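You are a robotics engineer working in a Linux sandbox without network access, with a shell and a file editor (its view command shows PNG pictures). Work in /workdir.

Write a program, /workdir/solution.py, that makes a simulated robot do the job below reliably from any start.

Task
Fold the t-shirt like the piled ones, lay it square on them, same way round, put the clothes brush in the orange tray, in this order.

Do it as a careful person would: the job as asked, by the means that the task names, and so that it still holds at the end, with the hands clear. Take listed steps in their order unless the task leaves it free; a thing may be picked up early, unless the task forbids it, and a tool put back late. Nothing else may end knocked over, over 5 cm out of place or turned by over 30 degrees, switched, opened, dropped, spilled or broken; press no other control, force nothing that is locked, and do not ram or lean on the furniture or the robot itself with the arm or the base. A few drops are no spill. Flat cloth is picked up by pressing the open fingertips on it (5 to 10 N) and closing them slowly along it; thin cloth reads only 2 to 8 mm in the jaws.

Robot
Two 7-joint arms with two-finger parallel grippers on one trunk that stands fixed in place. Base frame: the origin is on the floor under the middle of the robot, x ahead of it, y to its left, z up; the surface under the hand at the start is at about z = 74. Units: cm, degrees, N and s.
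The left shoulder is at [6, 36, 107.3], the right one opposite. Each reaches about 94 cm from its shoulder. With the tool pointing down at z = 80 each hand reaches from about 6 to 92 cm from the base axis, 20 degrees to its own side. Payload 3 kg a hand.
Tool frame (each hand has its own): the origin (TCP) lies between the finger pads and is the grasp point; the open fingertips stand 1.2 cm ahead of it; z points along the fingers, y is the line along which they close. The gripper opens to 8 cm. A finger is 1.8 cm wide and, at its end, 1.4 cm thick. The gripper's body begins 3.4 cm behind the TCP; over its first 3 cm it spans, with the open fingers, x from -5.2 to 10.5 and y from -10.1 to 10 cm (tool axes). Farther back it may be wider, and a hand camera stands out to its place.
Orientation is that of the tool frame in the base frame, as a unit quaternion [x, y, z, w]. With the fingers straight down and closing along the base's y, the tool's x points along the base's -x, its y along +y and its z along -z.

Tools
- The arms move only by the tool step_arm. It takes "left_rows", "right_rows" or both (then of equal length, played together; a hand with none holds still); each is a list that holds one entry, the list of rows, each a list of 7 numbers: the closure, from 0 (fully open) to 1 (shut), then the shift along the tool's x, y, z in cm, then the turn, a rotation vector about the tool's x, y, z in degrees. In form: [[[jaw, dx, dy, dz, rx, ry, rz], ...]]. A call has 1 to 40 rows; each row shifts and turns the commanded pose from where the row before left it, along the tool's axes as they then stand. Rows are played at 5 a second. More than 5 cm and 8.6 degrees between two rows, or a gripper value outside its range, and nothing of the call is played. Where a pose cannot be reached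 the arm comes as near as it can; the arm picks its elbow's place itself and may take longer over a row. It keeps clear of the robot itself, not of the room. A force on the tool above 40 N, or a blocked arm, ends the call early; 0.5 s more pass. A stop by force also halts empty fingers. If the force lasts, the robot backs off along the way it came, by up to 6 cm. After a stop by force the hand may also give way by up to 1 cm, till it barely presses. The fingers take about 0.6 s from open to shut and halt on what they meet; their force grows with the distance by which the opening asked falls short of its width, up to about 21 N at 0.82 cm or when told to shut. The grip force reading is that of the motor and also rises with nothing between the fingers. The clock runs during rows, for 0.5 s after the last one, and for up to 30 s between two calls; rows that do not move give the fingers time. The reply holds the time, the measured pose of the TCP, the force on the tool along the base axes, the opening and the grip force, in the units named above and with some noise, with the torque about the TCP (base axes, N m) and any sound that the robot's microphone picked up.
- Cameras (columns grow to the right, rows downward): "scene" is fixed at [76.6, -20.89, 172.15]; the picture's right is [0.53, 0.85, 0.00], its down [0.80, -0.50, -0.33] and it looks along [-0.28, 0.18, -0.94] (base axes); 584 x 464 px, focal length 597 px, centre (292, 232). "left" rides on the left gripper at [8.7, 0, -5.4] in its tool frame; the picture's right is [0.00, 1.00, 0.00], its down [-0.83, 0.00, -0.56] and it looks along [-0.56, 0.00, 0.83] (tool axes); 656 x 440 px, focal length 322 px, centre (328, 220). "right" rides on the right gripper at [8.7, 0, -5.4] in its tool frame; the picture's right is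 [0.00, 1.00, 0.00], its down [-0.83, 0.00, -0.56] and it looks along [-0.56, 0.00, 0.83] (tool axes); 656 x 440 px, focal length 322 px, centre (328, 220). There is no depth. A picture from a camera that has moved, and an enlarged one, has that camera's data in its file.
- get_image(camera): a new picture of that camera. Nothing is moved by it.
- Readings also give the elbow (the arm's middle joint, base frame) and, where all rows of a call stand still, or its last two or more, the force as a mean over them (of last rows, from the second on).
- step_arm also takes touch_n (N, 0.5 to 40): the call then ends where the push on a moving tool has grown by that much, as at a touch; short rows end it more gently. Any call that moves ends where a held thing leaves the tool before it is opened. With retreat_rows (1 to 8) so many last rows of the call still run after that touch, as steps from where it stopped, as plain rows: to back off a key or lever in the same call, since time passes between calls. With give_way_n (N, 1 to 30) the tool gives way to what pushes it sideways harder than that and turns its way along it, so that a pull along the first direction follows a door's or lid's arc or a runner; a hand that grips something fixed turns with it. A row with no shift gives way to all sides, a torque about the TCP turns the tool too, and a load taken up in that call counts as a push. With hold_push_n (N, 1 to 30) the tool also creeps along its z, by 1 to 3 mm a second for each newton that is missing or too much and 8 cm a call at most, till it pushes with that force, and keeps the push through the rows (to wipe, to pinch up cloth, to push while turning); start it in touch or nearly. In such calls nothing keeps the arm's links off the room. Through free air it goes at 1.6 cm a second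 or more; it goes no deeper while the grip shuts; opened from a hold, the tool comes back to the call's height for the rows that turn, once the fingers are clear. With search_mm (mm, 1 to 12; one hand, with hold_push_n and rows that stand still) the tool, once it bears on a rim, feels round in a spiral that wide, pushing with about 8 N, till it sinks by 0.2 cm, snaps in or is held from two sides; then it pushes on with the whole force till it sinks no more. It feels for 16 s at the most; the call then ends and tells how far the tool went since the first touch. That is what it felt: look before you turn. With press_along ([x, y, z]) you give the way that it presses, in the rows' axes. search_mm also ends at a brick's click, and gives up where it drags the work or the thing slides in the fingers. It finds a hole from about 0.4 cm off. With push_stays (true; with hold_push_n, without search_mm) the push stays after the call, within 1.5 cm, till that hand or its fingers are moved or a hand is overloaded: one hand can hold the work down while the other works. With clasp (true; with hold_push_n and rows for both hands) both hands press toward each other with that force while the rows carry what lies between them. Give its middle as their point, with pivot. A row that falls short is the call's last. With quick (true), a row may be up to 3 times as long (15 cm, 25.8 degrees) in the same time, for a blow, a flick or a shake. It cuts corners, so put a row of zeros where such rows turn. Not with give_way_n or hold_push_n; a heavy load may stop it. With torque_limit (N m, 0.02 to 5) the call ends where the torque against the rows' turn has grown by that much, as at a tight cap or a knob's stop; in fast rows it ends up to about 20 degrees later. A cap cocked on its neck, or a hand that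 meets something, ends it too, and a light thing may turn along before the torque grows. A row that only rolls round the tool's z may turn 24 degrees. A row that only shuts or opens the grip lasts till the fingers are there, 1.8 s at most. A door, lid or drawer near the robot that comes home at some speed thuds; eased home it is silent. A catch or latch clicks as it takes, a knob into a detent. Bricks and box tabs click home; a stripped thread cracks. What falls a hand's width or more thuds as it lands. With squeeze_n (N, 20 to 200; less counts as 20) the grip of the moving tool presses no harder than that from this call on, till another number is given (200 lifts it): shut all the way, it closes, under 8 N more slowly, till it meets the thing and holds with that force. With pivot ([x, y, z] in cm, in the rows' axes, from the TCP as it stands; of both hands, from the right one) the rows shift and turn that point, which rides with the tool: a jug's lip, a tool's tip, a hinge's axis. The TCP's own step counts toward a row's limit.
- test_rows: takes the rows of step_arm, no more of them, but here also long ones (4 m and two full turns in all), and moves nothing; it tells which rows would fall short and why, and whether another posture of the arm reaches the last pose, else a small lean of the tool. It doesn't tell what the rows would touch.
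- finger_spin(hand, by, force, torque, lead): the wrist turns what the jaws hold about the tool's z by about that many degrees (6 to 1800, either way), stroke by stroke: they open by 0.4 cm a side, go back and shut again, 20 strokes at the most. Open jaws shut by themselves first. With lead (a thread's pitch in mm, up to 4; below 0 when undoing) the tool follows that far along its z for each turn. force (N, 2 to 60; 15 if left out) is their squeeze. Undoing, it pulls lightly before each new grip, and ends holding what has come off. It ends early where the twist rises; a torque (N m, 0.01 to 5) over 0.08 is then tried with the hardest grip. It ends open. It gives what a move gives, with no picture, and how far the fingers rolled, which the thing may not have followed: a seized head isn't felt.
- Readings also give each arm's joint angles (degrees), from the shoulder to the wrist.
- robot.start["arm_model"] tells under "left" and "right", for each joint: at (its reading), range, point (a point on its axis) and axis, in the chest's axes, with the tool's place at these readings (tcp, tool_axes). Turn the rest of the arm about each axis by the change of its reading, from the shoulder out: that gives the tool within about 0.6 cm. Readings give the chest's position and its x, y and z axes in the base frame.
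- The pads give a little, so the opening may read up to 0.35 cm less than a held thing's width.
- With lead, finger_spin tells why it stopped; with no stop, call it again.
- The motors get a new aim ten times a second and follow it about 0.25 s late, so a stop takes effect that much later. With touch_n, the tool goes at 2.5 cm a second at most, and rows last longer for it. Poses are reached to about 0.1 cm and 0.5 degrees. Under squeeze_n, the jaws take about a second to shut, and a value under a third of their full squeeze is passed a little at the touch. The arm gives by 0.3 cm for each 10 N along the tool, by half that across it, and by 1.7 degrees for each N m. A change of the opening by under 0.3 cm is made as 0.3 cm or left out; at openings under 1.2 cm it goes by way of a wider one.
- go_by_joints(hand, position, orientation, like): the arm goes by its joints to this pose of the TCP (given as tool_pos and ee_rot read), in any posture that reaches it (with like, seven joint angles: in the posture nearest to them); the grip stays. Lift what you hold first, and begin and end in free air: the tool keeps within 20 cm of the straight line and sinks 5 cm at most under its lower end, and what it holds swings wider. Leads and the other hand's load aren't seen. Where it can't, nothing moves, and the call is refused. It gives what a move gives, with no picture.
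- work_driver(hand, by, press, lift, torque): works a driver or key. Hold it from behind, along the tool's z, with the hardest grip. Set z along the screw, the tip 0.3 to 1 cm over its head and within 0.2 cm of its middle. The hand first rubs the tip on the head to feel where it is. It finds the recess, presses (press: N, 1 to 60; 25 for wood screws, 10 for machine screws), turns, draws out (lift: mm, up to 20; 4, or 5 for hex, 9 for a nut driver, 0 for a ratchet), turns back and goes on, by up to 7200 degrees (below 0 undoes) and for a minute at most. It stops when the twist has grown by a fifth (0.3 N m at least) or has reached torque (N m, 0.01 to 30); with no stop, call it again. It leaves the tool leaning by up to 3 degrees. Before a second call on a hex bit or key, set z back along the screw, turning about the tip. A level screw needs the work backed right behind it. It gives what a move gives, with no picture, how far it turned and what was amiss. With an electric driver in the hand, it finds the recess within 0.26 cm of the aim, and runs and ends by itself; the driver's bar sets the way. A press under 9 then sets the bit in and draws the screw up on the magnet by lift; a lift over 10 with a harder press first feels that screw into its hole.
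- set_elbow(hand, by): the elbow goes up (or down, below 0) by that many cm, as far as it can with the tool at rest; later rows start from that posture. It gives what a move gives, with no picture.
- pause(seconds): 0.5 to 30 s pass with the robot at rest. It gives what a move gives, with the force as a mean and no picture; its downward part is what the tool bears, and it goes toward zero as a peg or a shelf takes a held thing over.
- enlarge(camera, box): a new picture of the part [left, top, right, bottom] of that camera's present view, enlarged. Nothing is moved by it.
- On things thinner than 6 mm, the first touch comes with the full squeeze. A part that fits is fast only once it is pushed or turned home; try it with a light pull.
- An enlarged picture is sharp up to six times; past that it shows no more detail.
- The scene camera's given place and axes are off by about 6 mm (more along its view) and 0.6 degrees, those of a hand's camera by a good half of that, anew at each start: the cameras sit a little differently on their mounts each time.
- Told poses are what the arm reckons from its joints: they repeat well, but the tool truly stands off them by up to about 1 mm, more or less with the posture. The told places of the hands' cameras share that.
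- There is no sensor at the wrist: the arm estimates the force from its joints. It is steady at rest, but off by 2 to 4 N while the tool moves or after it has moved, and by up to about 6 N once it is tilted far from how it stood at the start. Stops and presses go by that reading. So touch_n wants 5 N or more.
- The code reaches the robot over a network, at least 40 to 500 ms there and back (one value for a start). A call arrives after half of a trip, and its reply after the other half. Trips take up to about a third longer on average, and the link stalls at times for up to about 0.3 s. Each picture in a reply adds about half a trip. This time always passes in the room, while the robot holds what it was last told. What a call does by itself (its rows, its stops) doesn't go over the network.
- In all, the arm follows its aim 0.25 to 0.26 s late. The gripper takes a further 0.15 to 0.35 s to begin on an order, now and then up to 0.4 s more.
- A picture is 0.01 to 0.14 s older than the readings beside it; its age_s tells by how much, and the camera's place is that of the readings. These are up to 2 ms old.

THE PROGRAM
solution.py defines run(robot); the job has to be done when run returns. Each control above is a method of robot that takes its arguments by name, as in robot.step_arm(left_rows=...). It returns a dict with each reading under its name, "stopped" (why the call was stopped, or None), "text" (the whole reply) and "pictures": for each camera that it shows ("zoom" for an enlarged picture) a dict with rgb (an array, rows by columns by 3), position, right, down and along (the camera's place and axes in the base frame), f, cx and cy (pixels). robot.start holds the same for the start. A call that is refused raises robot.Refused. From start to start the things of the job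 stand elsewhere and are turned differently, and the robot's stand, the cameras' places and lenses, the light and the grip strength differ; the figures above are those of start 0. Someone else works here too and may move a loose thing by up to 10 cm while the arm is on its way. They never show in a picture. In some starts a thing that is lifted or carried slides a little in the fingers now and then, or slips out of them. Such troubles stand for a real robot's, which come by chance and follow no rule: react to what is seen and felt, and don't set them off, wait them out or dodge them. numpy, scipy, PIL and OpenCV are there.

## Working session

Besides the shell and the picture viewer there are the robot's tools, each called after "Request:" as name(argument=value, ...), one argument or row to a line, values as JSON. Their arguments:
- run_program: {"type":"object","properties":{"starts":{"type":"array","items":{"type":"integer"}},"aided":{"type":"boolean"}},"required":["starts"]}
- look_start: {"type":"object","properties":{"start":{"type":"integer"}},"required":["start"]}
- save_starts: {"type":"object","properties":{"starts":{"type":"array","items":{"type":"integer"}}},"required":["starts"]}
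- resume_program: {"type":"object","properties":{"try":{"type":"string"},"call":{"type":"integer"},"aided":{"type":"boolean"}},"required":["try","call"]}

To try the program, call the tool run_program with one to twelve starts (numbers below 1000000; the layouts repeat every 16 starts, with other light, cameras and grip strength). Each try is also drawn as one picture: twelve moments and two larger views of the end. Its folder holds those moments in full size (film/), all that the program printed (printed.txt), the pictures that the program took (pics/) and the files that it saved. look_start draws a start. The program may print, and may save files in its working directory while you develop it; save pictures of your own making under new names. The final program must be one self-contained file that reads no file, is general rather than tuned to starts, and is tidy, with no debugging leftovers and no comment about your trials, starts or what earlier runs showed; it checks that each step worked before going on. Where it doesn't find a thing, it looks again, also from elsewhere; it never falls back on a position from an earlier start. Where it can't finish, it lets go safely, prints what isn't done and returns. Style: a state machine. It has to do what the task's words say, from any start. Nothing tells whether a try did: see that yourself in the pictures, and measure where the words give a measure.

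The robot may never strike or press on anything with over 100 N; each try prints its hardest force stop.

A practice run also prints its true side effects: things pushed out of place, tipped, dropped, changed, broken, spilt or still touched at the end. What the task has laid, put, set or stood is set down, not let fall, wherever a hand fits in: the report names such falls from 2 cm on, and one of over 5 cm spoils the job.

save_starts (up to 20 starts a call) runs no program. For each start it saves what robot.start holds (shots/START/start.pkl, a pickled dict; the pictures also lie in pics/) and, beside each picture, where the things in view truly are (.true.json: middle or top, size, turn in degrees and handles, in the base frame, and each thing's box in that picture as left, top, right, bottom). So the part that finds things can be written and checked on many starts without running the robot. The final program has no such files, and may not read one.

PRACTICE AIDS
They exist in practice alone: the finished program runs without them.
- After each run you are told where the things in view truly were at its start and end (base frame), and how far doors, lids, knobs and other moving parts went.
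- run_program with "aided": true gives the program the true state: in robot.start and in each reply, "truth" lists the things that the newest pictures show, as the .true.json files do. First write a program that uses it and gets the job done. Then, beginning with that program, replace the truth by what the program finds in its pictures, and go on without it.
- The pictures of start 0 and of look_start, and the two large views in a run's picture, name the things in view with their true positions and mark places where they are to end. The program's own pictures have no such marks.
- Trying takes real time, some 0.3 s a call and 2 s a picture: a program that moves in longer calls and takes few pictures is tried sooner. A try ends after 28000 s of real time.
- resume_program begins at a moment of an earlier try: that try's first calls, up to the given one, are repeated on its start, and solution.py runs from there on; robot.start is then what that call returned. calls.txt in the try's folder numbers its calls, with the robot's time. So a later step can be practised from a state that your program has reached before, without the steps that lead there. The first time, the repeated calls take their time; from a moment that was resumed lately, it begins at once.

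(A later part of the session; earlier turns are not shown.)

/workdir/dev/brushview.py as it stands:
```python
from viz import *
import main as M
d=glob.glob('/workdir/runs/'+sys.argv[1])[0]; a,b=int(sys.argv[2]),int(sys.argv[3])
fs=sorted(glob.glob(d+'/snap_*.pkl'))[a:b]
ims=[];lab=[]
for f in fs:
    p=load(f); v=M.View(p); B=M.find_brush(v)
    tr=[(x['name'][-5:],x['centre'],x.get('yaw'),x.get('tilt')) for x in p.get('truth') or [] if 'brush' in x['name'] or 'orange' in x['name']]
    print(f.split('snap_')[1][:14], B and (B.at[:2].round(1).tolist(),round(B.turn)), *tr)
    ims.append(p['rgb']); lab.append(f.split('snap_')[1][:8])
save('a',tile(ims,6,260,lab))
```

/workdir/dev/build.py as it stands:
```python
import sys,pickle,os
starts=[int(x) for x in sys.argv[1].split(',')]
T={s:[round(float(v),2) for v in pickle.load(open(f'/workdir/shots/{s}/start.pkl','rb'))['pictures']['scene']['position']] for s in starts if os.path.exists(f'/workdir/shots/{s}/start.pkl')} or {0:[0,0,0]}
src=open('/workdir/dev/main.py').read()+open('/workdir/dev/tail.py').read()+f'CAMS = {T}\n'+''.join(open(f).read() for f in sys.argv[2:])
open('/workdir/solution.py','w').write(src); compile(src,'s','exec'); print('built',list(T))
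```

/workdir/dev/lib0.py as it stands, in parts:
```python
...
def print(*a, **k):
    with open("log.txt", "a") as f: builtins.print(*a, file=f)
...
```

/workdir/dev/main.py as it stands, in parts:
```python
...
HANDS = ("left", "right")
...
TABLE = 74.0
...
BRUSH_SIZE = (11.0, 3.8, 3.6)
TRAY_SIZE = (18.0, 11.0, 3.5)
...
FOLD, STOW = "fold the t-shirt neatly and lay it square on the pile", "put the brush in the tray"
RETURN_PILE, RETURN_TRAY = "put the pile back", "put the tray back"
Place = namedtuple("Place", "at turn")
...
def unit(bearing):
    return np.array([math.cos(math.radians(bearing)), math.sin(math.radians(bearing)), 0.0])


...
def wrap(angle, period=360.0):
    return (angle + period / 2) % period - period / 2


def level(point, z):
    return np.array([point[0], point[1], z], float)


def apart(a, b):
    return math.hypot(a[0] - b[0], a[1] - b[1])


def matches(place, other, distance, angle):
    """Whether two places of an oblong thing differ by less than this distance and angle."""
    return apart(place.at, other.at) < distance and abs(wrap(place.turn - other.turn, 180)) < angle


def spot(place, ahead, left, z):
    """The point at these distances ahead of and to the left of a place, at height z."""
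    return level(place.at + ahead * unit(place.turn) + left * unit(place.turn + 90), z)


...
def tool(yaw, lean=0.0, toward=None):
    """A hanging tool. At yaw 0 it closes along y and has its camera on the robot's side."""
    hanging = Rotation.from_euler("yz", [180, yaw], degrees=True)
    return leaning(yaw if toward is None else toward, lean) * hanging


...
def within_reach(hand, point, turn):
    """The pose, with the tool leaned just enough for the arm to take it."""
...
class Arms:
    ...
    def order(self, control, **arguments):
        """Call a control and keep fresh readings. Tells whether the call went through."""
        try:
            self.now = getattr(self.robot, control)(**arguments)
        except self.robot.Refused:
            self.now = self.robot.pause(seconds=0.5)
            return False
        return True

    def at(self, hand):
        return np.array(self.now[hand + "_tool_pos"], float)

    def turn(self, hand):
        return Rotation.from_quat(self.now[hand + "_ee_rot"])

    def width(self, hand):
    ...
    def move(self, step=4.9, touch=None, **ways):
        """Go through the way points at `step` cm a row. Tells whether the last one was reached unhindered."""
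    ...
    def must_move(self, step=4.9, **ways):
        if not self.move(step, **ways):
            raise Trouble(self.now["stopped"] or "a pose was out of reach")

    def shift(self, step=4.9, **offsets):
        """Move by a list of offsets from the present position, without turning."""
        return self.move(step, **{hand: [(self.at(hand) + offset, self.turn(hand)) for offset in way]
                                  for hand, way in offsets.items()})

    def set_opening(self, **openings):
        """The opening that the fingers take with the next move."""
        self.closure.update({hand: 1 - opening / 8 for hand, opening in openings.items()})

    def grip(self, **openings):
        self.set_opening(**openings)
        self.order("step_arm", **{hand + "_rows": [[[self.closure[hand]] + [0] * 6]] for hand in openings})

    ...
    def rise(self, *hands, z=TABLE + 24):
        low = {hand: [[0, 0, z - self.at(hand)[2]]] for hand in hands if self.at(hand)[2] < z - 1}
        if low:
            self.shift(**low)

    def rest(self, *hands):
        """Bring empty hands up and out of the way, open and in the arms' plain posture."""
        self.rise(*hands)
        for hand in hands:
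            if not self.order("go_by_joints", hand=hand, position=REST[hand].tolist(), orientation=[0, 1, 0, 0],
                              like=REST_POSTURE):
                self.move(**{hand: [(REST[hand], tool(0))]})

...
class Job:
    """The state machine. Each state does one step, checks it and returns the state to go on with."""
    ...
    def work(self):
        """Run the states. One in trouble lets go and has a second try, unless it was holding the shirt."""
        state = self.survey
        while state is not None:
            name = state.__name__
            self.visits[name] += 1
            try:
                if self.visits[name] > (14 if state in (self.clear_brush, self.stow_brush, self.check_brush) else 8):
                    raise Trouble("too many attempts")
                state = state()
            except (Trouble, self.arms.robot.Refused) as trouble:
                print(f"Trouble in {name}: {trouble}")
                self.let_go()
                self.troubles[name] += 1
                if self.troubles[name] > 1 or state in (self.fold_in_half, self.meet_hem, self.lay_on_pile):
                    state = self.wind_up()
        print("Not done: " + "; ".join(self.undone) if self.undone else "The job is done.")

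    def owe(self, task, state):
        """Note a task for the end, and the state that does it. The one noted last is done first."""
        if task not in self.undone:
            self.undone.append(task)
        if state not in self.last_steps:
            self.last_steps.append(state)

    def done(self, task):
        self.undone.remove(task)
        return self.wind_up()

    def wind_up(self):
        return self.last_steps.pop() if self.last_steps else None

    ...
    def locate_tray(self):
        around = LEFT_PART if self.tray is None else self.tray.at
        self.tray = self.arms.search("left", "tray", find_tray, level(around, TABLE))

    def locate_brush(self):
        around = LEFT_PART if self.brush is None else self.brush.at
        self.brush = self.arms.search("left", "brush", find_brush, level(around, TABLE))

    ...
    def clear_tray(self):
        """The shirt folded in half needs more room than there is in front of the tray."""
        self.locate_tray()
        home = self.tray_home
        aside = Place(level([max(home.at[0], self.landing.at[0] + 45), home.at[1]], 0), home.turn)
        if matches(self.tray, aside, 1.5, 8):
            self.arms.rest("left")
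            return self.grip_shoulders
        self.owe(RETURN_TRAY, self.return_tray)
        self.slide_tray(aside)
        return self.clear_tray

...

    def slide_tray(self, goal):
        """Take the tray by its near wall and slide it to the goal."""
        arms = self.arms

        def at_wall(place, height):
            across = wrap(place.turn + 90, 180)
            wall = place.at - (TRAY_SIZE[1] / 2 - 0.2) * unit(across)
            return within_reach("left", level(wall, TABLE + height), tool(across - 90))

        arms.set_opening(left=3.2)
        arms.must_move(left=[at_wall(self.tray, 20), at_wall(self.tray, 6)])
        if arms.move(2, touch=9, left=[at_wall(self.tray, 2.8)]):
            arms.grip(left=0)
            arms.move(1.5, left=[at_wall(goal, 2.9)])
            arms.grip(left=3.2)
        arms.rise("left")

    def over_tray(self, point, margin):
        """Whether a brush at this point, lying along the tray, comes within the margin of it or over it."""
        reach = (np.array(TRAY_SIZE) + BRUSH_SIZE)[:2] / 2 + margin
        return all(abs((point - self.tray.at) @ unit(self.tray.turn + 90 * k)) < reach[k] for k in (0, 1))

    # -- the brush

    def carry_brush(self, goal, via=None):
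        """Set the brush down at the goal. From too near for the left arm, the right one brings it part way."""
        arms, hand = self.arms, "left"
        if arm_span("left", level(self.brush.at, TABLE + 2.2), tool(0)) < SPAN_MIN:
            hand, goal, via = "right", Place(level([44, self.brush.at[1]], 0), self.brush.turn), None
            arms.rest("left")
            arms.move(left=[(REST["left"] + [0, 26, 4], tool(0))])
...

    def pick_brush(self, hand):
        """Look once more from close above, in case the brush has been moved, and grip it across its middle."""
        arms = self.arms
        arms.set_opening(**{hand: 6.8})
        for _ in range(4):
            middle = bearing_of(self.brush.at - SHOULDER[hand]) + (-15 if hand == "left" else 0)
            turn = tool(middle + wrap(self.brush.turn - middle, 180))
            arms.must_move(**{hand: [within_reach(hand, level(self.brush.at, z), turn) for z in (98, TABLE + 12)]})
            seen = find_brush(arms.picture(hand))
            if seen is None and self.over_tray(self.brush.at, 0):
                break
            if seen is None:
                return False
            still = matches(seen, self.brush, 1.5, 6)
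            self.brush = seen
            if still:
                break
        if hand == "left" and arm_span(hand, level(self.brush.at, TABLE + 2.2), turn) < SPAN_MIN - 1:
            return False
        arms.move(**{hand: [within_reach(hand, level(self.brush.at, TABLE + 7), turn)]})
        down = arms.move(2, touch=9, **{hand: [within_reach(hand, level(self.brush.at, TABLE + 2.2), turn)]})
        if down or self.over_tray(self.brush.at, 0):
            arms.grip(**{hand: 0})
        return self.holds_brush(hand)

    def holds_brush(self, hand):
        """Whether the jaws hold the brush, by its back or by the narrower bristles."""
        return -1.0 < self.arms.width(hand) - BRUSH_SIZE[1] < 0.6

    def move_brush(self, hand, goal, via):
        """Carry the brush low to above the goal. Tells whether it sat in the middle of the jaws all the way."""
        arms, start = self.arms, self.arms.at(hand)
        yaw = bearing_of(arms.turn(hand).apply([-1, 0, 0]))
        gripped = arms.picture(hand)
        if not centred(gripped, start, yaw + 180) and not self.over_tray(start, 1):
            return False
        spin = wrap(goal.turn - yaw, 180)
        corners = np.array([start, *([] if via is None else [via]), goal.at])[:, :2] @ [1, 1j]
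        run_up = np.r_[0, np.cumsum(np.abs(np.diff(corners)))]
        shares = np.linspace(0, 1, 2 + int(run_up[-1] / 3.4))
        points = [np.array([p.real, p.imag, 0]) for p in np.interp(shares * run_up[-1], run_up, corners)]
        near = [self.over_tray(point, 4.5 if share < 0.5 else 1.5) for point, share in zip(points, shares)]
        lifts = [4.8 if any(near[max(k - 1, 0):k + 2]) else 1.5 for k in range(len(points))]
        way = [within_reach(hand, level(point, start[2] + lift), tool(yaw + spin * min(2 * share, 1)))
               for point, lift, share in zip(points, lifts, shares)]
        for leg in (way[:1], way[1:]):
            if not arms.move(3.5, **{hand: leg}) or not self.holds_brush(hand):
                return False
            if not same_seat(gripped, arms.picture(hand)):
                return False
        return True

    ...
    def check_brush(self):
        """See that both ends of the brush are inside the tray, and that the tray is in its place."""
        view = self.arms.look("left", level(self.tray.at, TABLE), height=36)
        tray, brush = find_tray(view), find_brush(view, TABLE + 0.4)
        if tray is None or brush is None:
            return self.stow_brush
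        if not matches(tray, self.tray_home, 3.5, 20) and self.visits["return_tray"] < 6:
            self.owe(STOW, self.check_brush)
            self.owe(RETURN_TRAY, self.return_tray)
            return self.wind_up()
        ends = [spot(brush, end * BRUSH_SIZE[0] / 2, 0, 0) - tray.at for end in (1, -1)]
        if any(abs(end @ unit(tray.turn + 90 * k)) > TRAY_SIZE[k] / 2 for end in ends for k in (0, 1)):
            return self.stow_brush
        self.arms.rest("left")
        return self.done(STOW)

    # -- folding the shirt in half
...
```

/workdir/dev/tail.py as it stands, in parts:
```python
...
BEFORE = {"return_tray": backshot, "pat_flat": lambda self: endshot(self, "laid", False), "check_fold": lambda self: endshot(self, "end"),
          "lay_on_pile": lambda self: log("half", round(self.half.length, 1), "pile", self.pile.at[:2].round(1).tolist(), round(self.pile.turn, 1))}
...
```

```bash
cd /workdir/dev; cat > v.py <<'E'
STOP_AT = None
def skip(self): return self.done(FOLD)
skip.__name__ = "grip_shoulders"
Job.grip_shoulders = skip
CASES = [(-10, 18, 90, 65), (0, 0.5, 0, 0), (-5.0, 0, 90, 0), (0, 6, 90, 0), (-8.2, 0, 90, 0), (-8.5, 2, 0, 0), (1, 9, 90, 0), (-4, 8, 45, 0)]
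CASE = [0]
def variant(k): CASE[0] = k
def misplace(self):
    if self.visits["stow_brush"] > 1: return
    dx, dy, turn, roll = CASES[CASE[0]]; arms = self.arms; arms.robot.state = "misplace"
    self.locate_tray(); self.locate_brush()
    while not self.pick_brush("left"):
        arms.grip(left=6); self.locate_brush()
    arms.shift(left=[[0, 0, 6]])
    t = tool(-turn); t = Rotation.from_rotvec(unit(-turn) * math.radians(-roll)) * t
    p = self.tray.at + [dx, dy, 0]
    arms.move(3, left=[(level(p, 86 if roll else 82), t)])
    arms.move(1, touch=6, left=[(level(p, 81 if roll else 76.6 if abs(dx) == 8.2 else 80.0), t)])
    arms.grip(left=6); arms.rise("left")
BEFORE["stow_brush"] = misplace
E
python3 build.py 1,2,3,4,5,6,7,8 v.py
```

```text
built [1, 2, 3, 4, 5, 6, 7, 8]
```

Request:
run_program(
  starts=[1,2,3,4,5,6,7,8],
  aided=true,
)

```text
start 1: the program ran to its end; ended at 125 s after 79 calls; force stops 0; side effects: none; picture: runs/077_start1/film.png
truly, at the start (base frame, cm): purple t-shirt middle [48.0, -17.5, 75.1], its own corners (two of the hem, then the upper outer ends) [[46.2, -3.7, 77.4], [77.9, -13.1, 74.2], [38.7, 12.9, 74.1], [48.8, -50.9, 74.1]], the middle of its top edge [26.4, -23.4, 74.2], 53% lying open; clothes brush middle [41.1, 28.7, 75.8], turned 164.0 degrees; crew tray top [62.0, 25.0, 74.4], turned -90.0 degrees; orange tray middle [62.0, 25.0, 75.7], turned -90.0 degrees
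truly, at the end (base frame, cm): purple t-shirt middle [48.0, -17.5, 75.1], its own corners (two of the hem, then the upper outer ends) [[46.2, -3.7, 77.4], [77.9, -13.1, 74.2], [38.7, 12.9, 74.1], [48.8, -50.9, 74.1]], the middle of its top edge [26.4, -23.4, 74.2], 53% lying open; clothes brush middle [62.2, 25.3, 76.2], turned 90.0 degrees; crew tray top [62.1, 24.8, 74.4], turned -90.0 degrees; orange tray middle [62.1, 24.8, 75.7], turned -90.0 degrees
The job is done.

start 2: the program ran to its end; ended at 138 s after 104 calls; force stops 0; side effects: none; picture: runs/077_start2/film.png
truly, at the start (base frame, cm): purple t-shirt middle [61.8, -19.4, 75.1], its own corners (two of the hem, then the upper outer ends) [[60.0, -5.6, 77.4], [91.7, -15.1, 74.2], [52.6, 11.1, 74.1], [62.4, -52.8, 74.1]], the middle of its top edge [40.2, -25.2, 74.2], 53% lying open; clothes brush middle [63.0, 28.0, 75.8], turned -25.0 degrees; crew tray top [77.0, 25.0, 74.4], turned -90.0 degrees
truly, at the end (base frame, cm): purple t-shirt middle [61.8, -19.4, 75.1], its own corners (two of the hem, then the upper outer ends) [[60.0, -5.6, 77.4], [91.7, -15.1, 74.2], [52.6, 11.1, 74.1], [62.4, -52.8, 74.1]], the middle of its top edge [40.2, -25.2, 74.2], 53% lying open; clothes brush middle [76.5, 26.0, 76.2], turned -109.0 degrees; crew tray top [76.1, 25.1, 74.4], turned -90.0 degrees; orange tray middle [76.1, 25.1, 75.7], turned -90.0 degrees
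The job is done.

start 3: the program ran to its end; ended at 109 s after 79 calls; force stops 0; side effects: none; picture: runs/077_start3/film.png
truly, at the start (base frame, cm): purple t-shirt middle [63.1, -28.2, 75.1], its own corners (two of the hem, then the upper outer ends) [[61.2, -14.4, 77.4], [93.0, -23.7, 74.2], [53.7, 2.2, 74.1], [64.0, -61.6, 74.1]], the middle of its top edge [41.5, -34.2, 74.2], 53% lying open; clothes brush middle [47.3, 12.5, 75.8], turned -86.0 degrees; crew tray top [77.0, 15.0, 74.4], turned -90.0 degrees; orange tray middle [77.0, 15.0, 75.7], turned -90.0 degrees
truly, at the end (base frame, cm): purple t-shirt middle [63.1, -28.2, 75.1], its own corners (two of the hem, then the upper outer ends) [[61.2, -14.4, 77.4], [93.0, -23.7, 74.2], [53.7, 2.2, 74.1], [64.0, -61.6, 74.1]], the middle of its top edge [41.5, -34.2, 74.2], 53% lying open; clothes brush middle [76.9, 16.5, 76.2], turned -91.0 degrees; crew tray top [76.9, 15.2, 74.4], turned -90.0 degrees
The job is done.

start 4: the program ran to its end; ended at 124 s after 79 calls; force stops 0; side effects: none; picture: runs/077_start4/film.png
truly, at the start (base frame, cm): purple t-shirt middle [55.3, -23.1, 75.1], its own corners (two of the hem, then the upper outer ends) [[53.7, -9.2, 77.4], [85.3, -19.0, 74.2], [46.4, 7.5, 74.1], [55.7, -56.5, 74.1]], the middle of its top edge [33.6, -28.7, 74.2], 53% lying open; clothes brush middle [48.0, 19.1, 75.8], turned 22.0 degrees; crew tray top [72.0, 20.0, 74.4], turned -90.0 degrees; orange tray middle [72.0, 20.0, 75.7], turned -90.0 degrees
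truly, at the end (base frame, cm): purple t-shirt middle [55.3, -23.1, 75.1], its own corners (two of the hem, then the upper outer ends) [[53.7, -9.2, 77.4], [85.3, -19.0, 74.2], [46.4, 7.5, 74.1], [55.7, -56.5, 74.1]], the middle of its top edge [33.6, -28.7, 74.2], 53% lying open; clothes brush middle [72.2, 19.9, 76.2], turned 90.0 degrees; crew tray top [72.2, 20.0, 74.4], turned -90.0 degrees; orange tray middle [72.2, 20.0, 75.7], turned -90.0 degrees
The job is done.

start 5: the program ran to its end; ended at 308 s after 195 calls; force stops 0; side effects: crew tray was pushed out of place; picture: runs/077_start5/film.png
truly, at the start (base frame, cm): purple t-shirt middle [51.8, -19.4, 75.1], its own corners (two of the hem, then the upper outer ends) [[50.1, -5.6, 77.4], [81.7, -15.1, 74.2], [42.6, 11.1, 74.1], [52.4, -52.8, 74.1]], the middle of its top edge [30.2, -25.2, 74.2], 53% lying open; clothes brush middle [55.6, 33.0, 75.8], turned 79.0 degrees; crew tray top [67.0, 25.0, 74.4], turned -90.0 degrees; orange tray middle [67.0, 25.0, 75.7], turned -90.0 degrees
truly, at the end (base frame, cm): purple t-shirt middle [51.8, -19.4, 75.1], its own corners (two of the hem, then the upper outer ends) [[50.1, -5.6, 77.4], [81.7, -15.1, 74.2], [42.6, 11.1, 74.1], [52.4, -52.8, 74.1]], the middle of its top edge [30.2, -25.2, 74.2], 53% lying open; clothes brush middle [87.6, 24.4, 75.8], turned 91.0 degrees; crew tray top [95.2, 24.2, 74.4], turned -90.0 degrees; folded purple t-shirt middle [45.6, -70.1, 78.9], turned -94.0 degrees; folded purple t-shirt middle [45.7, -69.5, 76.9], turned -93.0 degrees; folded purple t-shirt middle [45.1, -70.1, 75.0], turned -95.0 degrees
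Trouble in return_tray: too many attempts
Trouble in return_tray: too many attempts
Trouble in stow_brush: the tray was not found
Trouble in stow_brush: the tray was not found
Not done: put the brush in the tray; put the tray back

start 6: the program ran to its end; ended at 220 s after 203 calls; force stops 0; side effects: none; picture: runs/077_start6/film.png
truly, at the start (base frame, cm): purple t-shirt middle [56.8, -29.4, 75.1], its own corners (two of the hem, then the upper outer ends) [[55.0, -15.6, 77.4], [86.7, -25.1, 74.2], [47.6, 1.1, 74.1], [57.4, -62.8, 74.1]], the middle of its top edge [35.2, -35.2, 74.2], 53% lying open; clothes brush middle [46.6, 9.2, 75.8], turned -176.0 degrees; crew tray top [72.0, 15.0, 74.4], turned -90.0 degrees; orange tray middle [72.0, 15.0, 75.7], turned -90.0 degrees
truly, at the end (base frame, cm): purple t-shirt middle [56.8, -29.4, 75.1], its own corners (two of the hem, then the upper outer ends) [[55.0, -15.6, 77.4], [86.7, -25.1, 74.2], [47.6, 1.1, 74.1], [57.4, -62.8, 74.1]], the middle of its top edge [35.2, -35.2, 74.2], 53% lying open; clothes brush middle [63.3, 16.8, 77.8], turned 6.0 degrees; crew tray top [72.1, 15.1, 74.4], turned -90.0 degrees
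Trouble in stow_brush: too many attempts
Trouble in stow_brush: too many attempts
Not done: put the brush in the tray

start 7: the program ran to its end; ended at 105 s after 79 calls; force stops 0; side effects: none; picture: runs/077_start7/film.png
truly, at the start (base frame, cm): purple t-shirt middle [61.8, -24.4, 75.1], its own corners (two of the hem, then the upper outer ends) [[60.1, -10.6, 77.4], [91.7, -20.1, 74.2], [52.6, 6.1, 74.1], [62.4, -57.8, 74.1]], the middle of its top edge [40.2, -30.2, 74.2], 53% lying open; clothes brush middle [60.7, 17.6, 75.8], turned -176.0 degrees; crew tray top [77.0, 20.0, 74.4], turned -90.0 degrees; orange tray middle [77.0, 20.0, 75.7], turned -90.0 degrees
truly, at the end (base frame, cm): purple t-shirt middle [61.8, -24.4, 75.1], its own corners (two of the hem, then the upper outer ends) [[60.1, -10.6, 77.4], [91.7, -20.1, 74.2], [52.6, 6.1, 74.1], [62.4, -57.8, 74.1]], the middle of its top edge [40.2, -30.2, 74.2], 53% lying open; clothes brush middle [77.4, 21.2, 76.2], turned -90.0 degrees; crew tray top [77.0, 18.1, 74.4], turned -89.0 degrees
The job is done.

start 8: the program ran to its end; ended at 126 s after 96 calls; force stops 0; side effects: none; picture: runs/077_start8/film.png
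truly, at the start (base frame, cm): purple t-shirt middle [55.5, -27.8, 75.1], its own corners (two of the hem, then the upper outer ends) [[53.8, -14.0, 77.4], [85.5, -23.6, 74.2], [46.4, 2.7, 74.1], [56.0, -61.2, 74.1]], the middle of its top edge [33.9, -33.5, 74.2], 53% lying open; clothes brush middle [41.2, 13.8, 75.8], turned -49.0 degrees; crew tray top [72.0, 15.0, 74.4], turned -90.0 degrees; orange tray middle [72.0, 15.0, 75.7], turned -90.0 degrees
truly, at the end (base frame, cm): purple t-shirt middle [55.5, -27.8, 75.1], its own corners (two of the hem, then the upper outer ends) [[53.8, -14.0, 77.4], [85.5, -23.6, 74.2], [46.4, 2.7, 74.1], [56.0, -61.2, 74.1]], the middle of its top edge [33.9, -33.5, 74.2], 53% lying open; clothes brush middle [70.5, 14.0, 76.3], turned -90.0 degrees; crew tray top [71.3, 15.0, 74.4], turned -90.0 degrees
The job is done.
```

```bash
cd /workdir/dev; for s in 5 6; do k=$(ls ../runs/077_start$s/snap* | grep -n stow_brush | head -1 | cut -d: -f1); python3 brushview.py 077_start$s $((k-1)) $((k+11)) | cut -c1-125; cp ../tmp/a.png ../tmp/b$s.png; awk '/== check_brush/{c++} /== stow_brush/{d++} d>=1&&c<=1' ../runs/077_start$s/log.txt | cut -c1-64 | tail -n +14 | head -24; done; python3 -c "
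import cv2,numpy as np
cv2.imwrite('/workdir/tmp/a.png',np.vstack([cv2.imread(f'/workdir/tmp/b{s}.png') for s in (5,6)]))"
```

```text
17_stow_brush_ ([58.5, 25.2], -90) ('brush', [58.4, 25.0, 75.8], 90.0, 0) (' tray', [67.0, 24.8, 75.7], -90.0, 0)
18_stow_brush_ ([58.4, 25.3], -90) ('brush', [58.4, 25.0, 75.8], 90.0, 0)
19_stow_brush_ ([58.6, 25.2], -90) ('brush', [58.4, 25.0, 75.8], 90.0, 0) (' tray', [67.0, 24.8, 75.7], -90.0, 0)
20_stow_brush_ None ('brush', [58.5, 25.0, 75.8], 90.0, 0) (' tray', [65.8, 24.8, 75.8], -90.0, 0)
21_stow_brush_ None ('brush', [58.4, 25.0, 80.6], 90.0, 0) (' tray', [65.8, 24.8, 80.5], -90.0, 0)
22_stow_brush_ None ('brush', [66.7, 24.8, 80.6], 90.0, 0) (' tray', [74.0, 24.7, 80.5], -90.0, 1)
23_check_brush ([66.3, 25.0], -90) ('brush', [66.6, 24.9, 75.8], 89.0, 0) (' tray', [74.1, 24.7, 75.7], -90.0, 0)
24_return_tray ([66.3, 25.0], -90) ('brush', [66.6, 24.9, 75.8], 89.0, 0) (' tray', [74.1, 24.7, 75.7], -90.0, 0)
25_return_tray ([66.3, 25.0], -90) ('brush', [66.6, 24.9, 75.8], 89.0, 0)
26_return_tray ([66.4, 25.0], -90) ('brush', [66.7, 24.9, 75.8], 89.0, 0)
27_return_tray ([66.4, 25.0], -90) ('brush', [66.7, 24.9, 75.8], 89.0, 0)
28_return_tray ([66.4, 25.0], -90) ('brush', [66.7, 24.9, 75.8], 89.0, 0)
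(122) 60 step 94.2 l:[64.9,25.1,118.8] F=-0.5 w=7.96 j=[-1,18,14
(125) 62 step 96.1 l:[67.7,44.0,119.1] F=-0.1 w=7.96 j=[-12,21,7
(130) 64 step 100.0 l:[58.5,25.3,85.9] F=2.2 w=6.77 j=[-5,18,16,
(132) 66 step 101.6 l:[58.6,25.2,81.0] F=0.9 w=6.77 j=[-4,25,14,
(133) 67 step 104.2 l:[58.6,25.2,76.2] F=1.7 w=6.77 j=[-1,32,11,
(140) 68 step 109.9 l:[58.6,25.2,76.2] F=1.6 w=4.18 j=[-1,32,11,
(143) 70 step 111.3 l:[58.5,25.2,81.0] F=-1.7 w=4.18 j=[-4,26,14
(146) 72 step 113.0 l:[66.9,25.0,81.0] F=-0.8 w=4.18 j=[-4,35,14
(151) 74 step 116.0 l:[66.9,25.0,76.5] F=1.4 w=4.18 j=[-2,41,12,
(153) 75 step 117.3 l:[66.9,25.0,76.5] F=0.1 w=5.76 j=[-2,41,12,
(155) 76 step 119.1 l:[66.8,25.0,97.9] F=0.0 w=5.76 j=[-7,18,19,
(155) == check_brush after call 76
(157) 77 step 122.1 l:[70.5,24.9,102.2] F=1.3 w=7.96 j=[5,34,6,7
(159) == return_tray after call 78
(160) 79 step 124.0 l:[65.0,25.0,118.7] F=-0.9 w=7.96 j=[5,17,6,
(164) 81 step 127.9 l:[68.7,24.8,80.1] F=0.7 w=3.17 j=[-1,39,12,
(166) 82 step 129.7 l:[68.7,24.9,78.8] F=3.7 w=3.17 j=[-1,40,11,
(166)    STOP stopped in row 2 (left hand): the force on the too
(168) 83 step 131.2 l:[68.7,25.0,97.9] F=-0.1 w=3.17 j=[-4,21,16
(168) == return_tray after call 83
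(171) 84 step 134.1 l:[67.1,25.0,119.7] F=1.0 w=7.96 j=[4,17,7,7
(175) 86 step 138.1 l:[68.6,24.8,80.0] F=-0.3 w=3.17 j=[-2,39,12
(177) 87 step 139.7 l:[68.6,24.8,78.8] F=2.5 w=3.17 j=[-2,40,12,
(177)    STOP stopped in row 2 (left hand): the force on the too
17_stow_brush_ ([63.2, 16.7], 7) ('brush', [63.3, 16.8, 77.8], 6.0, 28)
18_stow_brush_ ([63.2, 16.2], -4) ('brush', [63.3, 16.8, 77.8], 6.0, 28)
19_stow_brush_ None ('brush', [63.3, 16.8, 77.8], 6.0, 28) (' tray', [72.1, 15.1, 75.7], -90.0, 0)
20_check_brush None ('brush', [63.3, 16.8, 77.8], 6.0, 28) (' tray', [72.1, 15.1, 75.7], -90.0, 0)
21_stow_brush_ ([63.2, 16.7], 6) ('brush', [63.3, 16.8, 77.8], 6.0, 28)
22_stow_brush_ ([63.2, 16.6], 3) ('brush', [63.3, 16.8, 77.8], 6.0, 28) (' tray', [72.1, 15.1, 75.7], -90.0, 0)
23_stow_brush_ None ('brush', [63.3, 16.8, 77.8], 6.0, 28) (' tray', [72.1, 15.1, 75.7], -90.0, 0)
24_check_brush None ('brush', [63.3, 16.8, 77.8], 6.0, 28) (' tray', [72.1, 15.1, 75.7], -90.0, 0)
25_stow_brush_ ([63.2, 16.7], 3) ('brush', [63.3, 16.8, 77.8], 6.0, 28)
26_stow_brush_ ([63.2, 16.6], 6) ('brush', [63.3, 16.8, 77.8], 6.0, 28) (' tray', [72.1, 15.1, 75.7], -90.0, 0)
27_stow_brush_ None ('brush', [63.3, 16.8, 77.8], 6.0, 28) (' tray', [72.1, 15.1, 75.7], -90.0, 0)
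28_check_brush None ('brush', [63.3, 16.8, 77.8], 6.0, 28) (' tray', [72.1, 15.1, 75.7], -90.0, 0)
(105) 62 step 86.1 l:[69.2,34.1,119.5] F=0.2 w=7.96 j=[6,20,-6,7
(108) 64 step 88.7 l:[63.4,16.1,86.0] F=2.0 w=6.77 j=[18,27,1,11
(111) 66 step 90.1 l:[63.4,16.2,86.0] F=1.6 w=5.76 j=[18,27,1,11
(112) 67 step 91.3 l:[63.4,16.2,97.9] F=0.4 w=5.76 j=[18,15,1,11
(112) == check_brush after call 67
(113) 68 step 92.5 l:[70.9,15.1,103.3] F=-0.1 w=7.96 j=[16,32,1,
(114) == stow_brush after call 69
(115) 70 step 94.1 l:[65.2,15.0,119.6] F=0.1 w=7.96 j=[17,18,2,7
(118) 72 step 95.4 l:[63.2,16.3,118.5] F=-0.5 w=7.96 j=[16,20,2,
(121) 74 step 98.0 l:[63.1,16.5,86.0] F=0.0 w=6.77 j=[17,26,2,11
(123) 76 step 99.2 l:[63.1,16.5,86.0] F=0.1 w=5.76 j=[17,26,2,11
(125) 77 step 100.4 l:[63.0,16.5,98.1] F=-0.6 w=5.76 j=[17,15,2,
```

View /workdir/tmp/a.png

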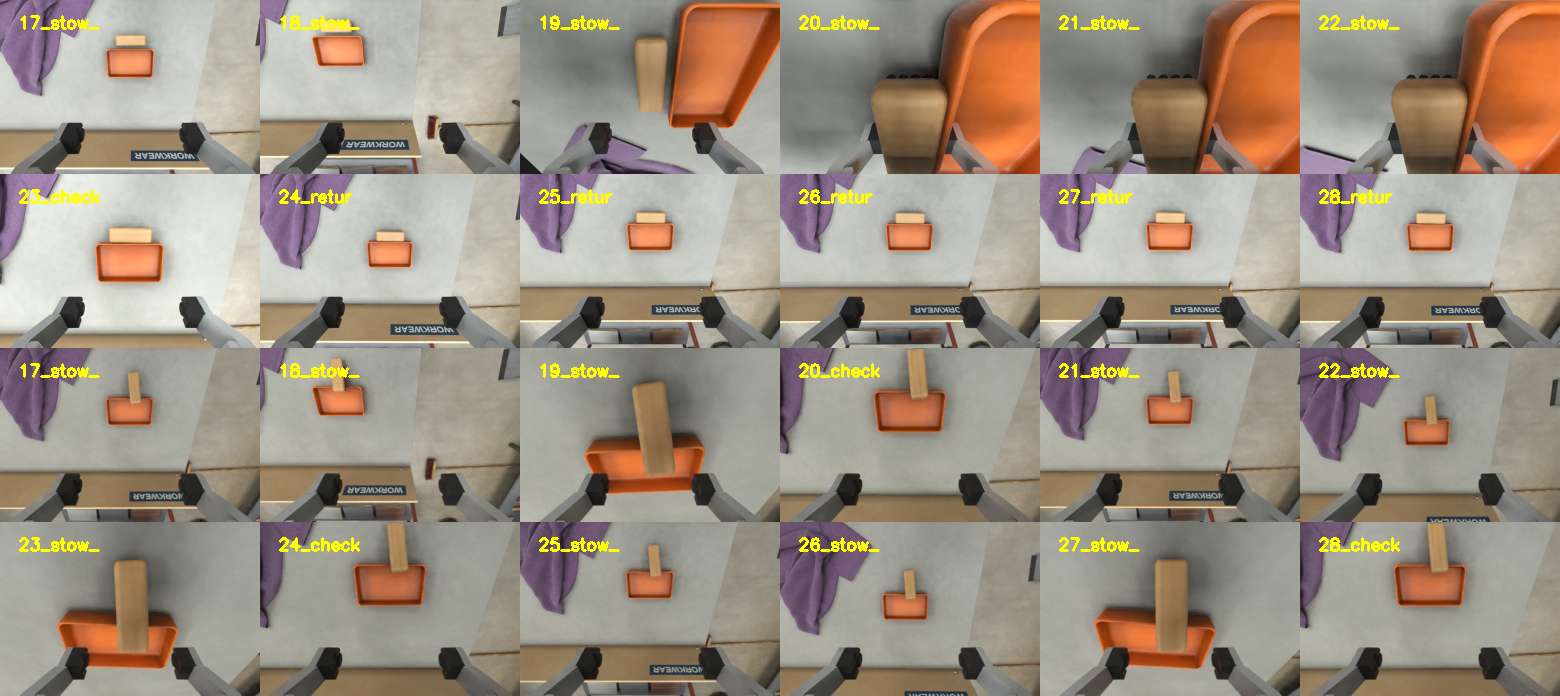

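```bash
cd /workdir/dev; python3 - <<'E'
s=open('main.py').read()
def rep(a,b,n=1):
    global s
    assert s.count(a)==n,(s.count(a),a)
    s=s.replace(a,b)
rep('''def spot(place, ahead, left, z):''','''def covers(place, size, point, margin=0.0):
    """Whether an oblong of this length and width, with a margin round it, covers the point."""
    return all(abs((point - place.at) @ unit(place.turn + 90 * k)) < size[k] / 2 + margin for k in (0, 1))


def spot(place, ahead, left, z):''')
a=s.index('    def slide_tray(self, goal):');b=s.index('    # -- the brush')
s=s[:a]+'''    def slide_tray(self, goal):
        """Take the tray by its near wall, or by an end if the brush is in the way, and slide it to the goal."""
        arms = self.arms

        def at_wall(place, side, height):
            across = wrap(place.turn + 90, 180)
            wall = place.at - (TRAY_SIZE[0 if side else 1] / 2 - 0.2) * unit(across + side)
            return within_reach("left", level(wall, TABLE + height), tool(across if side else across - 90))

        def room(side):
            wall, _ = at_wall(self.tray, side, 0)
            return min(5, *(apart(wall, spot(self.brush, along, 0, 0)) for along in (-3.6, 0, 3.6)))

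        side = max((0, -90, 90), key=room)
        arms.set_opening(left=2.6)
        arms.must_move(left=[at_wall(self.tray, side, 20), at_wall(self.tray, side, 6)])
        if arms.move(2, touch=9, left=[at_wall(self.tray, side, 2.8)]):
            arms.grip(left=0)
            arms.move(1.5, left=[at_wall(goal, side, 2.9)])
            arms.grip(left=2.6)
        arms.rise("left")

    def over_tray(self, point, margin):
        """Whether a brush at this point, lying along the tray, comes within the margin of it or over it."""
        return covers(self.tray, np.add(TRAY_SIZE, BRUSH_SIZE), point, margin)

'''+s[b:]
rep('''    def pick_brush(self, hand):
''','''    def brush_ends(self):
        return [spot(self.brush, end * BRUSH_SIZE[0] / 2, 0, 0) for end in (1, -1)]

    def brush_on_tray(self):
        """Whether the brush is in the tray or on its rim, where it may be lying aslant."""
        return any(covers(self.tray, TRAY_SIZE, point, 0.8) for point in (self.brush.at, *self.brush_ends()))

    def brush_beside_tray(self):
        """Whether the brush lies outside the tray, too close to it for a finger to go between."""
        fingers = [spot(self.brush, 0, across, 0) for across in (-4.1, 4.1)]
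        return (not covers(self.tray, TRAY_SIZE, self.brush.at)
                and any(covers(self.tray, TRAY_SIZE, finger, 1.1) for finger in fingers))

    def pick_brush(self, hand):
''')
rep('''            if seen is None and self.over_tray(self.brush.at, 0):
''','''            if seen is None and self.brush_on_tray():
''')
rep('''            return False
        arms.move(**{hand: [within_reach(hand, level(self.brush.at, TABLE + 7), turn)]})
''','''            return False
        if self.brush_beside_tray():
            across = unit(self.tray.turn + 90)
            away = math.copysign(7.5, (self.tray.at - self.brush.at) @ across) * across
            self.slide_tray(Place(self.tray.at + away, self.tray.turn))
            self.locate_tray()
            return False
        arms.move(**{hand: [within_reach(hand, level(self.brush.at, TABLE + 7), turn)]})
''')
rep('''        if down or self.over_tray(self.brush.at, 0):
''','''        if down or self.brush_on_tray():
''')
rep('''and not self.over_tray(start, 1):''','''and not self.brush_on_tray():''')
rep('''BRUSH_SIZE[1] < 0.6''','''BRUSH_SIZE[1] < 0.25''')
a=s.index('        if tray is None or brush is None:');b=s.index('        self.arms.rest("left")\n        return self.done(STOW)')
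s=s[:a]+'''        if tray is None or brush is None:
            return self.stow_brush
        self.brush = brush
        if not all(covers(tray, TRAY_SIZE, end) for end in self.brush_ends()):
            return self.stow_brush
        if not matches(tray, self.tray_home, 3.5, 20):
            self.owe(STOW, self.check_brush)
            self.owe(RETURN_TRAY, self.return_tray)
            if not self.troubles["return_tray"]:
                return self.wind_up()
            self.last_steps.clear()
'''+s[b:]
open('main.py','w').write(s)
E
grep -n "def check_brush" -A22 main.py; awk 'length>120{print FILENAME": "FNR": "length}' main.py; grep -ho "l:\[[^]]*\] F=[^ ]* w=3\.[5-9][0-9]*" ../runs/07[1-7]*/log.txt | sed 's/.*w=//' | sort | uniq -c | tr '\n' ' '
```

```text
715:    def check_brush(self):
716-        """See that both ends of the brush are inside the tray, and that the tray is in its place."""
717-        view = self.arms.look("left", level(self.tray.at, TABLE), height=36)
718-        tray, brush = find_tray(view), find_brush(view, TABLE + 0.4)
719-        if tray is None or brush is None:
720-            return self.stow_brush
721-        self.brush = brush
722-        if not all(covers(tray, TRAY_SIZE, end) for end in self.brush_ends()):
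723-            return self.stow_brush
724-        if not matches(tray, self.tray_home, 3.5, 20):
725-            self.owe(STOW, self.check_brush)
726-            self.owe(RETURN_TRAY, self.return_tray)
727-            if not self.troubles["return_tray"]:
728-                return self.wind_up()
729-            self.last_steps.clear()
730-        self.arms.rest("left")
731-        return self.done(STOW)
732-
733-    # -- folding the shirt in half
734-
735-    def grip_shoulders(self):
736-        """Pinch both shoulders, after a close look that the seams are still where they were seen."""
737-        arms = self.arms
      4 3.5       1 3.51       1 3.52       4 3.53       2 3.54       3 3.55       5 3.57       1 3.66       4 3.7       8 3.71       5 3.72       5 3.73      98 3.74      42 3.75     139 3.76      35 3.77      32 3.78       1 3.84       4 3.85       4 3.89       8 3.94       4 3.95      20 3.96       4 3.97      16 3.98       4 3.99 
```

```bash
cd /workdir/dev; python3 - <<'E'
s=open('main.py').read()
def rep(a,b,n=1):
    global s
    assert s.count(a)==n,(s.count(a),a)
    s=s.replace(a,b)
rep('''            self.owe(STOW, self.check_brush)
            self.owe(RETURN_TRAY, self.return_tray)
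            if not self.troubles["return_tray"]:
                return self.wind_up()
            self.last_steps.clear()
        self.arms.rest("left")
''','''            self.owe(RETURN_TRAY, self.return_tray)
''')
rep('''        print("Not done: "''','''        self.arms.rest(*HANDS)
        print("Not done: "''')
open('main.py','w').write(s)
E
sed -i 's/^CASES = .*/CASES = [(-8.2, 1, 90, 0), (8.2, 0, 90, 0), (-8.5, 2, 0, 0), (0, 12, 0, 0), (-8.2, 0, 90, 0), (-8.5, 2, 0, 0), (-7, 11, 60, 0), (-8.2, -6, 90, 0)]/; s/76.6 if abs(dx) == 8.2/76.6 if abs(dx) == 8.2 or dy == 12/' v.py; python3 build.py 2,1,3,4,5,6,7,8 v.py
```

```text
built [2, 1, 3, 4, 5, 6, 7, 8]
```

Request:
run_program(
  starts=[2,1,3,4,5,6,7,8],
  aided=true,
)

```text
start 2: the program ran to its end; ended at 151 s after 107 calls; force stops 0; side effects: none; picture: runs/078_start2/film.png
truly, at the start (base frame, cm): purple t-shirt middle [61.8, -19.4, 75.1], its own corners (two of the hem, then the upper outer ends) [[60.0, -5.6, 77.4], [91.7, -15.1, 74.2], [52.6, 11.1, 74.1], [62.4, -52.8, 74.1]], the middle of its top edge [40.2, -25.2, 74.2], 53% lying open; clothes brush middle [63.0, 28.0, 75.8], turned -25.0 degrees; crew tray top [77.0, 25.0, 74.4], turned -90.0 degrees
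truly, at the end (base frame, cm): purple t-shirt middle [61.8, -19.4, 75.1], its own corners (two of the hem, then the upper outer ends) [[60.0, -5.6, 77.4], [91.7, -15.1, 74.2], [52.6, 11.1, 74.1], [62.4, -52.8, 74.1]], the middle of its top edge [40.2, -25.2, 74.2], 53% lying open; clothes brush middle [75.9, 25.0, 76.2], turned -89.0 degrees; crew tray top [76.2, 24.9, 74.4], turned -89.0 degrees; folded purple t-shirt middle [58.9, -72.9, 78.9], turned -88.0 degrees; orange tray middle [76.2, 24.9, 75.7], turned -89.0 degrees
The job is done.

start 1: the program ran to its end; ended at 166 s after 107 calls; force stops 0; side effects: none; picture: runs/078_start1/film.png
truly, at the start (base frame, cm): purple t-shirt middle [48.0, -17.5, 75.1], its own corners (two of the hem, then the upper outer ends) [[46.2, -3.7, 77.4], [77.9, -13.1, 74.2], [38.7, 12.9, 74.1], [48.8, -50.9, 74.1]], the middle of its top edge [26.4, -23.4, 74.2], 53% lying open; clothes brush middle [41.1, 28.7, 75.8], turned 164.0 degrees; crew tray top [62.0, 25.0, 74.4], turned -90.0 degrees; orange tray middle [62.0, 25.0, 75.7], turned -90.0 degrees
truly, at the end (base frame, cm): purple t-shirt middle [48.0, -17.5, 75.1], its own corners (two of the hem, then the upper outer ends) [[46.2, -3.7, 77.4], [77.9, -13.1, 74.2], [38.7, 12.9, 74.1], [48.8, -50.9, 74.1]], the middle of its top edge [26.4, -23.4, 74.2], 53% lying open; clothes brush middle [62.2, 25.3, 76.2], turned 91.0 degrees; crew tray top [62.1, 25.0, 74.4], turned -90.0 degrees; orange tray middle [62.1, 25.0, 75.7], turned -90.0 degrees; folded purple t-shirt middle [48.8, -72.3, 78.9], turned -78.0 degrees; folded purple t-shirt middle [48.7, -71.7, 76.9], turned -77.0 degrees
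The job is done.

start 3: the program ran to its end; ended at 114 s after 80 calls; force stops 0; side effects: none; picture: runs/078_start3/film.png
truly, at the start (base frame, cm): purple t-shirt middle [63.1, -28.2, 75.1], its own corners (two of the hem, then the upper outer ends) [[61.2, -14.4, 77.4], [93.0, -23.7, 74.2], [53.7, 2.2, 74.1], [64.0, -61.6, 74.1]], the middle of its top edge [41.5, -34.2, 74.2], 53% lying open; clothes brush middle [47.3, 12.5, 75.8], turned -86.0 degrees; crew tray top [77.0, 15.0, 74.4], turned -90.0 degrees; orange tray middle [77.0, 15.0, 75.7], turned -90.0 degrees
truly, at the end (base frame, cm): purple t-shirt middle [63.1, -28.2, 75.1], its own corners (two of the hem, then the upper outer ends) [[61.2, -14.4, 77.4], [93.0, -23.7, 74.2], [53.7, 2.2, 74.1], [64.0, -61.6, 74.1]], the middle of its top edge [41.5, -34.2, 74.2], 53% lying open; clothes brush middle [76.7, 13.7, 76.2], turned 91.0 degrees; crew tray top [77.7, 15.1, 74.4], turned -90.0 degrees
The job is done.

start 4: the program ran to its end; ended at 173 s after 107 calls; force stops 0; side effects: none; picture: runs/078_start4/film.png
truly, at the start (base frame, cm): purple t-shirt middle [55.3, -23.1, 75.1], its own corners (two of the hem, then the upper outer ends) [[53.7, -9.2, 77.4], [85.3, -19.0, 74.2], [46.4, 7.5, 74.1], [55.7, -56.5, 74.1]], the middle of its top edge [33.6, -28.7, 74.2], 53% lying open; clothes brush middle [48.0, 19.1, 75.8], turned 22.0 degrees; crew tray top [72.0, 20.0, 74.4], turned -90.0 degrees; orange tray middle [72.0, 20.0, 75.7], turned -90.0 degrees
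truly, at the end (base frame, cm): purple t-shirt middle [55.3, -23.1, 75.1], its own corners (two of the hem, then the upper outer ends) [[53.7, -9.2, 77.4], [85.3, -19.0, 74.2], [46.4, 7.5, 74.1], [55.7, -56.5, 74.1]], the middle of its top edge [33.6, -28.7, 74.2], 53% lying open; clothes brush middle [72.1, 19.8, 76.2], turned 90.0 degrees; crew tray top [71.9, 20.0, 74.4], turned -90.0 degrees; orange tray middle [71.9, 20.0, 75.7], turned -90.0 degrees
The job is done.

start 5: the program ran to its end; ended at 170 s after 107 calls; force stops 1, the hardest at 40 N; side effects: none; picture: runs/078_start5/film.png
truly, at the start (base frame, cm): purple t-shirt middle [51.8, -19.4, 75.1], its own corners (two of the hem, then the upper outer ends) [[50.1, -5.6, 77.4], [81.7, -15.1, 74.2], [42.6, 11.1, 74.1], [52.4, -52.8, 74.1]], the middle of its top edge [30.2, -25.2, 74.2], 53% lying open; clothes brush middle [55.6, 33.0, 75.8], turned 79.0 degrees; crew tray top [67.0, 25.0, 74.4], turned -90.0 degrees; orange tray middle [67.0, 25.0, 75.7], turned -90.0 degrees
truly, at the end (base frame, cm): purple t-shirt middle [51.8, -19.4, 75.1], its own corners (two of the hem, then the upper outer ends) [[50.1, -5.6, 77.4], [81.7, -15.1, 74.2], [42.6, 11.1, 74.1], [52.4, -52.8, 74.1]], the middle of its top edge [30.2, -25.2, 74.2], 53% lying open; clothes brush middle [66.9, 24.8, 76.2], turned 90.0 degrees; crew tray top [66.8, 24.9, 74.4], turned -90.0 degrees; orange tray middle [66.8, 24.9, 75.7], turned -90.0 degrees; folded purple t-shirt middle [45.6, -70.1, 78.9], turned -94.0 degrees; folded purple t-shirt middle [45.7, -69.5, 76.9], turned -93.0 degrees; folded purple t-shirt middle [45.1, -70.1, 75.0], turned -95.0 degrees
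The job is done.

start 6: the program ran to its end; ended at 115 s after 80 calls; force stops 0; side effects: none; picture: runs/078_start6/film.png
truly, at the start (base frame, cm): purple t-shirt middle [56.8, -29.4, 75.1], its own corners (two of the hem, then the upper outer ends) [[55.0, -15.6, 77.4], [86.7, -25.1, 74.2], [47.6, 1.1, 74.1], [57.4, -62.8, 74.1]], the middle of its top edge [35.2, -35.2, 74.2], 53% lying open; clothes brush middle [46.6, 9.2, 75.8], turned -176.0 degrees; crew tray top [72.0, 15.0, 74.4], turned -90.0 degrees; orange tray middle [72.0, 15.0, 75.7], turned -90.0 degrees
truly, at the end (base frame, cm): purple t-shirt middle [56.8, -29.4, 75.1], its own corners (two of the hem, then the upper outer ends) [[55.0, -15.6, 77.4], [86.7, -25.1, 74.2], [47.6, 1.1, 74.1], [57.4, -62.8, 74.1]], the middle of its top edge [35.2, -35.2, 74.2], 53% lying open; clothes brush middle [72.2, 14.1, 76.2], turned 89.0 degrees; crew tray top [72.3, 14.8, 74.4], turned -90.0 degrees
The job is done.

start 7: the program ran to its end; ended at 120 s after 88 calls; force stops 0; side effects: none; picture: runs/078_start7/film.png
truly, at the start (base frame, cm): purple t-shirt middle [61.8, -24.4, 75.1], its own corners (two of the hem, then the upper outer ends) [[60.1, -10.6, 77.4], [91.7, -20.1, 74.2], [52.6, 6.1, 74.1], [62.4, -57.8, 74.1]], the middle of its top edge [40.2, -30.2, 74.2], 53% lying open; clothes brush middle [60.7, 17.6, 75.8], turned -176.0 degrees; crew tray top [77.0, 20.0, 74.4], turned -90.0 degrees; orange tray middle [77.0, 20.0, 75.7], turned -90.0 degrees
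truly, at the end (base frame, cm): purple t-shirt middle [61.8, -24.4, 75.1], its own corners (two of the hem, then the upper outer ends) [[60.1, -10.6, 77.4], [91.7, -20.1, 74.2], [52.6, 6.1, 74.1], [62.4, -57.8, 74.1]], the middle of its top edge [40.2, -30.2, 74.2], 53% lying open; clothes brush middle [77.4, 20.1, 76.2], turned -90.0 degrees; crew tray top [77.0, 20.0, 74.4], turned -90.0 degrees
The job is done.

start 8: the program ran to its end; ended at 150 s after 107 calls; force stops 0; side effects: none; picture: runs/078_start8/film.png
truly, at the start (base frame, cm): purple t-shirt middle [55.5, -27.8, 75.1], its own corners (two of the hem, then the upper outer ends) [[53.8, -14.0, 77.4], [85.5, -23.6, 74.2], [46.4, 2.7, 74.1], [56.0, -61.2, 74.1]], the middle of its top edge [33.9, -33.5, 74.2], 53% lying open; clothes brush middle [41.2, 13.8, 75.8], turned -49.0 degrees; crew tray top [72.0, 15.0, 74.4], turned -90.0 degrees; orange tray middle [72.0, 15.0, 75.7], turned -90.0 degrees
truly, at the end (base frame, cm): purple t-shirt middle [55.5, -27.8, 75.1], its own corners (two of the hem, then the upper outer ends) [[53.8, -14.0, 77.4], [85.5, -23.6, 74.2], [46.4, 2.7, 74.1], [56.0, -61.2, 74.1]], the middle of its top edge [33.9, -33.5, 74.2], 53% lying open; clothes brush middle [70.9, 14.0, 76.2], turned -89.0 degrees; crew tray top [71.3, 14.9, 74.4], turned -90.0 degrees
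The job is done.
```

```bash
cd /workdir/dev; cp main.py main_v13.py; grep -B4 -A2 "STOP.*40" ../runs/078_start5/log.txt | cut -c1-150; grep -B4 -A2 "STOP" ../runs/078_start5/log.txt | grep -v "changed by as" | grep STOP | cut -c1-150
```

```text
(120) 56 step 87.6 l:[58.5,25.3,82.0] F=0.1 w=3.78 j=[-4,24,14,130,-12,28,-70] r:[38.4,-30.0,118.0] F=0.7 w=7.99 j=[0,-28,7,128,5,100,5]
(123) 57 step 90.0 l:[58.5,25.2,78.7] F=2.5 w=3.78 j=[-2,29,12,128,-15,24,-68] r:[38.4,-30.0,118.0] F=0.7 w=7.99 j=[0,-28,7,128,5,100,5]
(123)    STOP stopped in row 5 (left hand): the force on the tool changed by as much as was asked; the commanded pose now li
(125) 58 step 91.1 l:[58.5,25.2,78.8] F=1.6 w=5.58 j=[-2,28,12,129,-15,24,-68] r:[38.4,-30.0,118.0] F=0.7 w=7.99 j=[0,-28,7,128,5,100,5]
(125)    STOP stopped in row 1 (left hand): the force on the tool passed its limit at 40 N (the readings are from after the 
(127) 59 step 92.6 l:[58.6,25.2,97.9] F=0.7 w=5.98 j=[-8,5,19,128,-2,48,-77] r:[38.4,-30.0,118.0] F=0.6 w=7.99 j=[0,-28,7,128,5,100,5]
(130) 60 step 95.5 l:[65.1,25.2,118.8] F=0.2 w=7.96 j=[-1,18,14,76,-1,100,12] r:[38.4,-30.0,118.0] F=0.5 w=7.99 j=[0,-28,7,128,5,100,5]
(125)    STOP stopped in row 1 (left hand): the force on the tool passed its limit at 40 N (the readings are from after the 
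```

```bash
cd /workdir/dev; cp main.py ../solution.py
```

```text
(no output)
```

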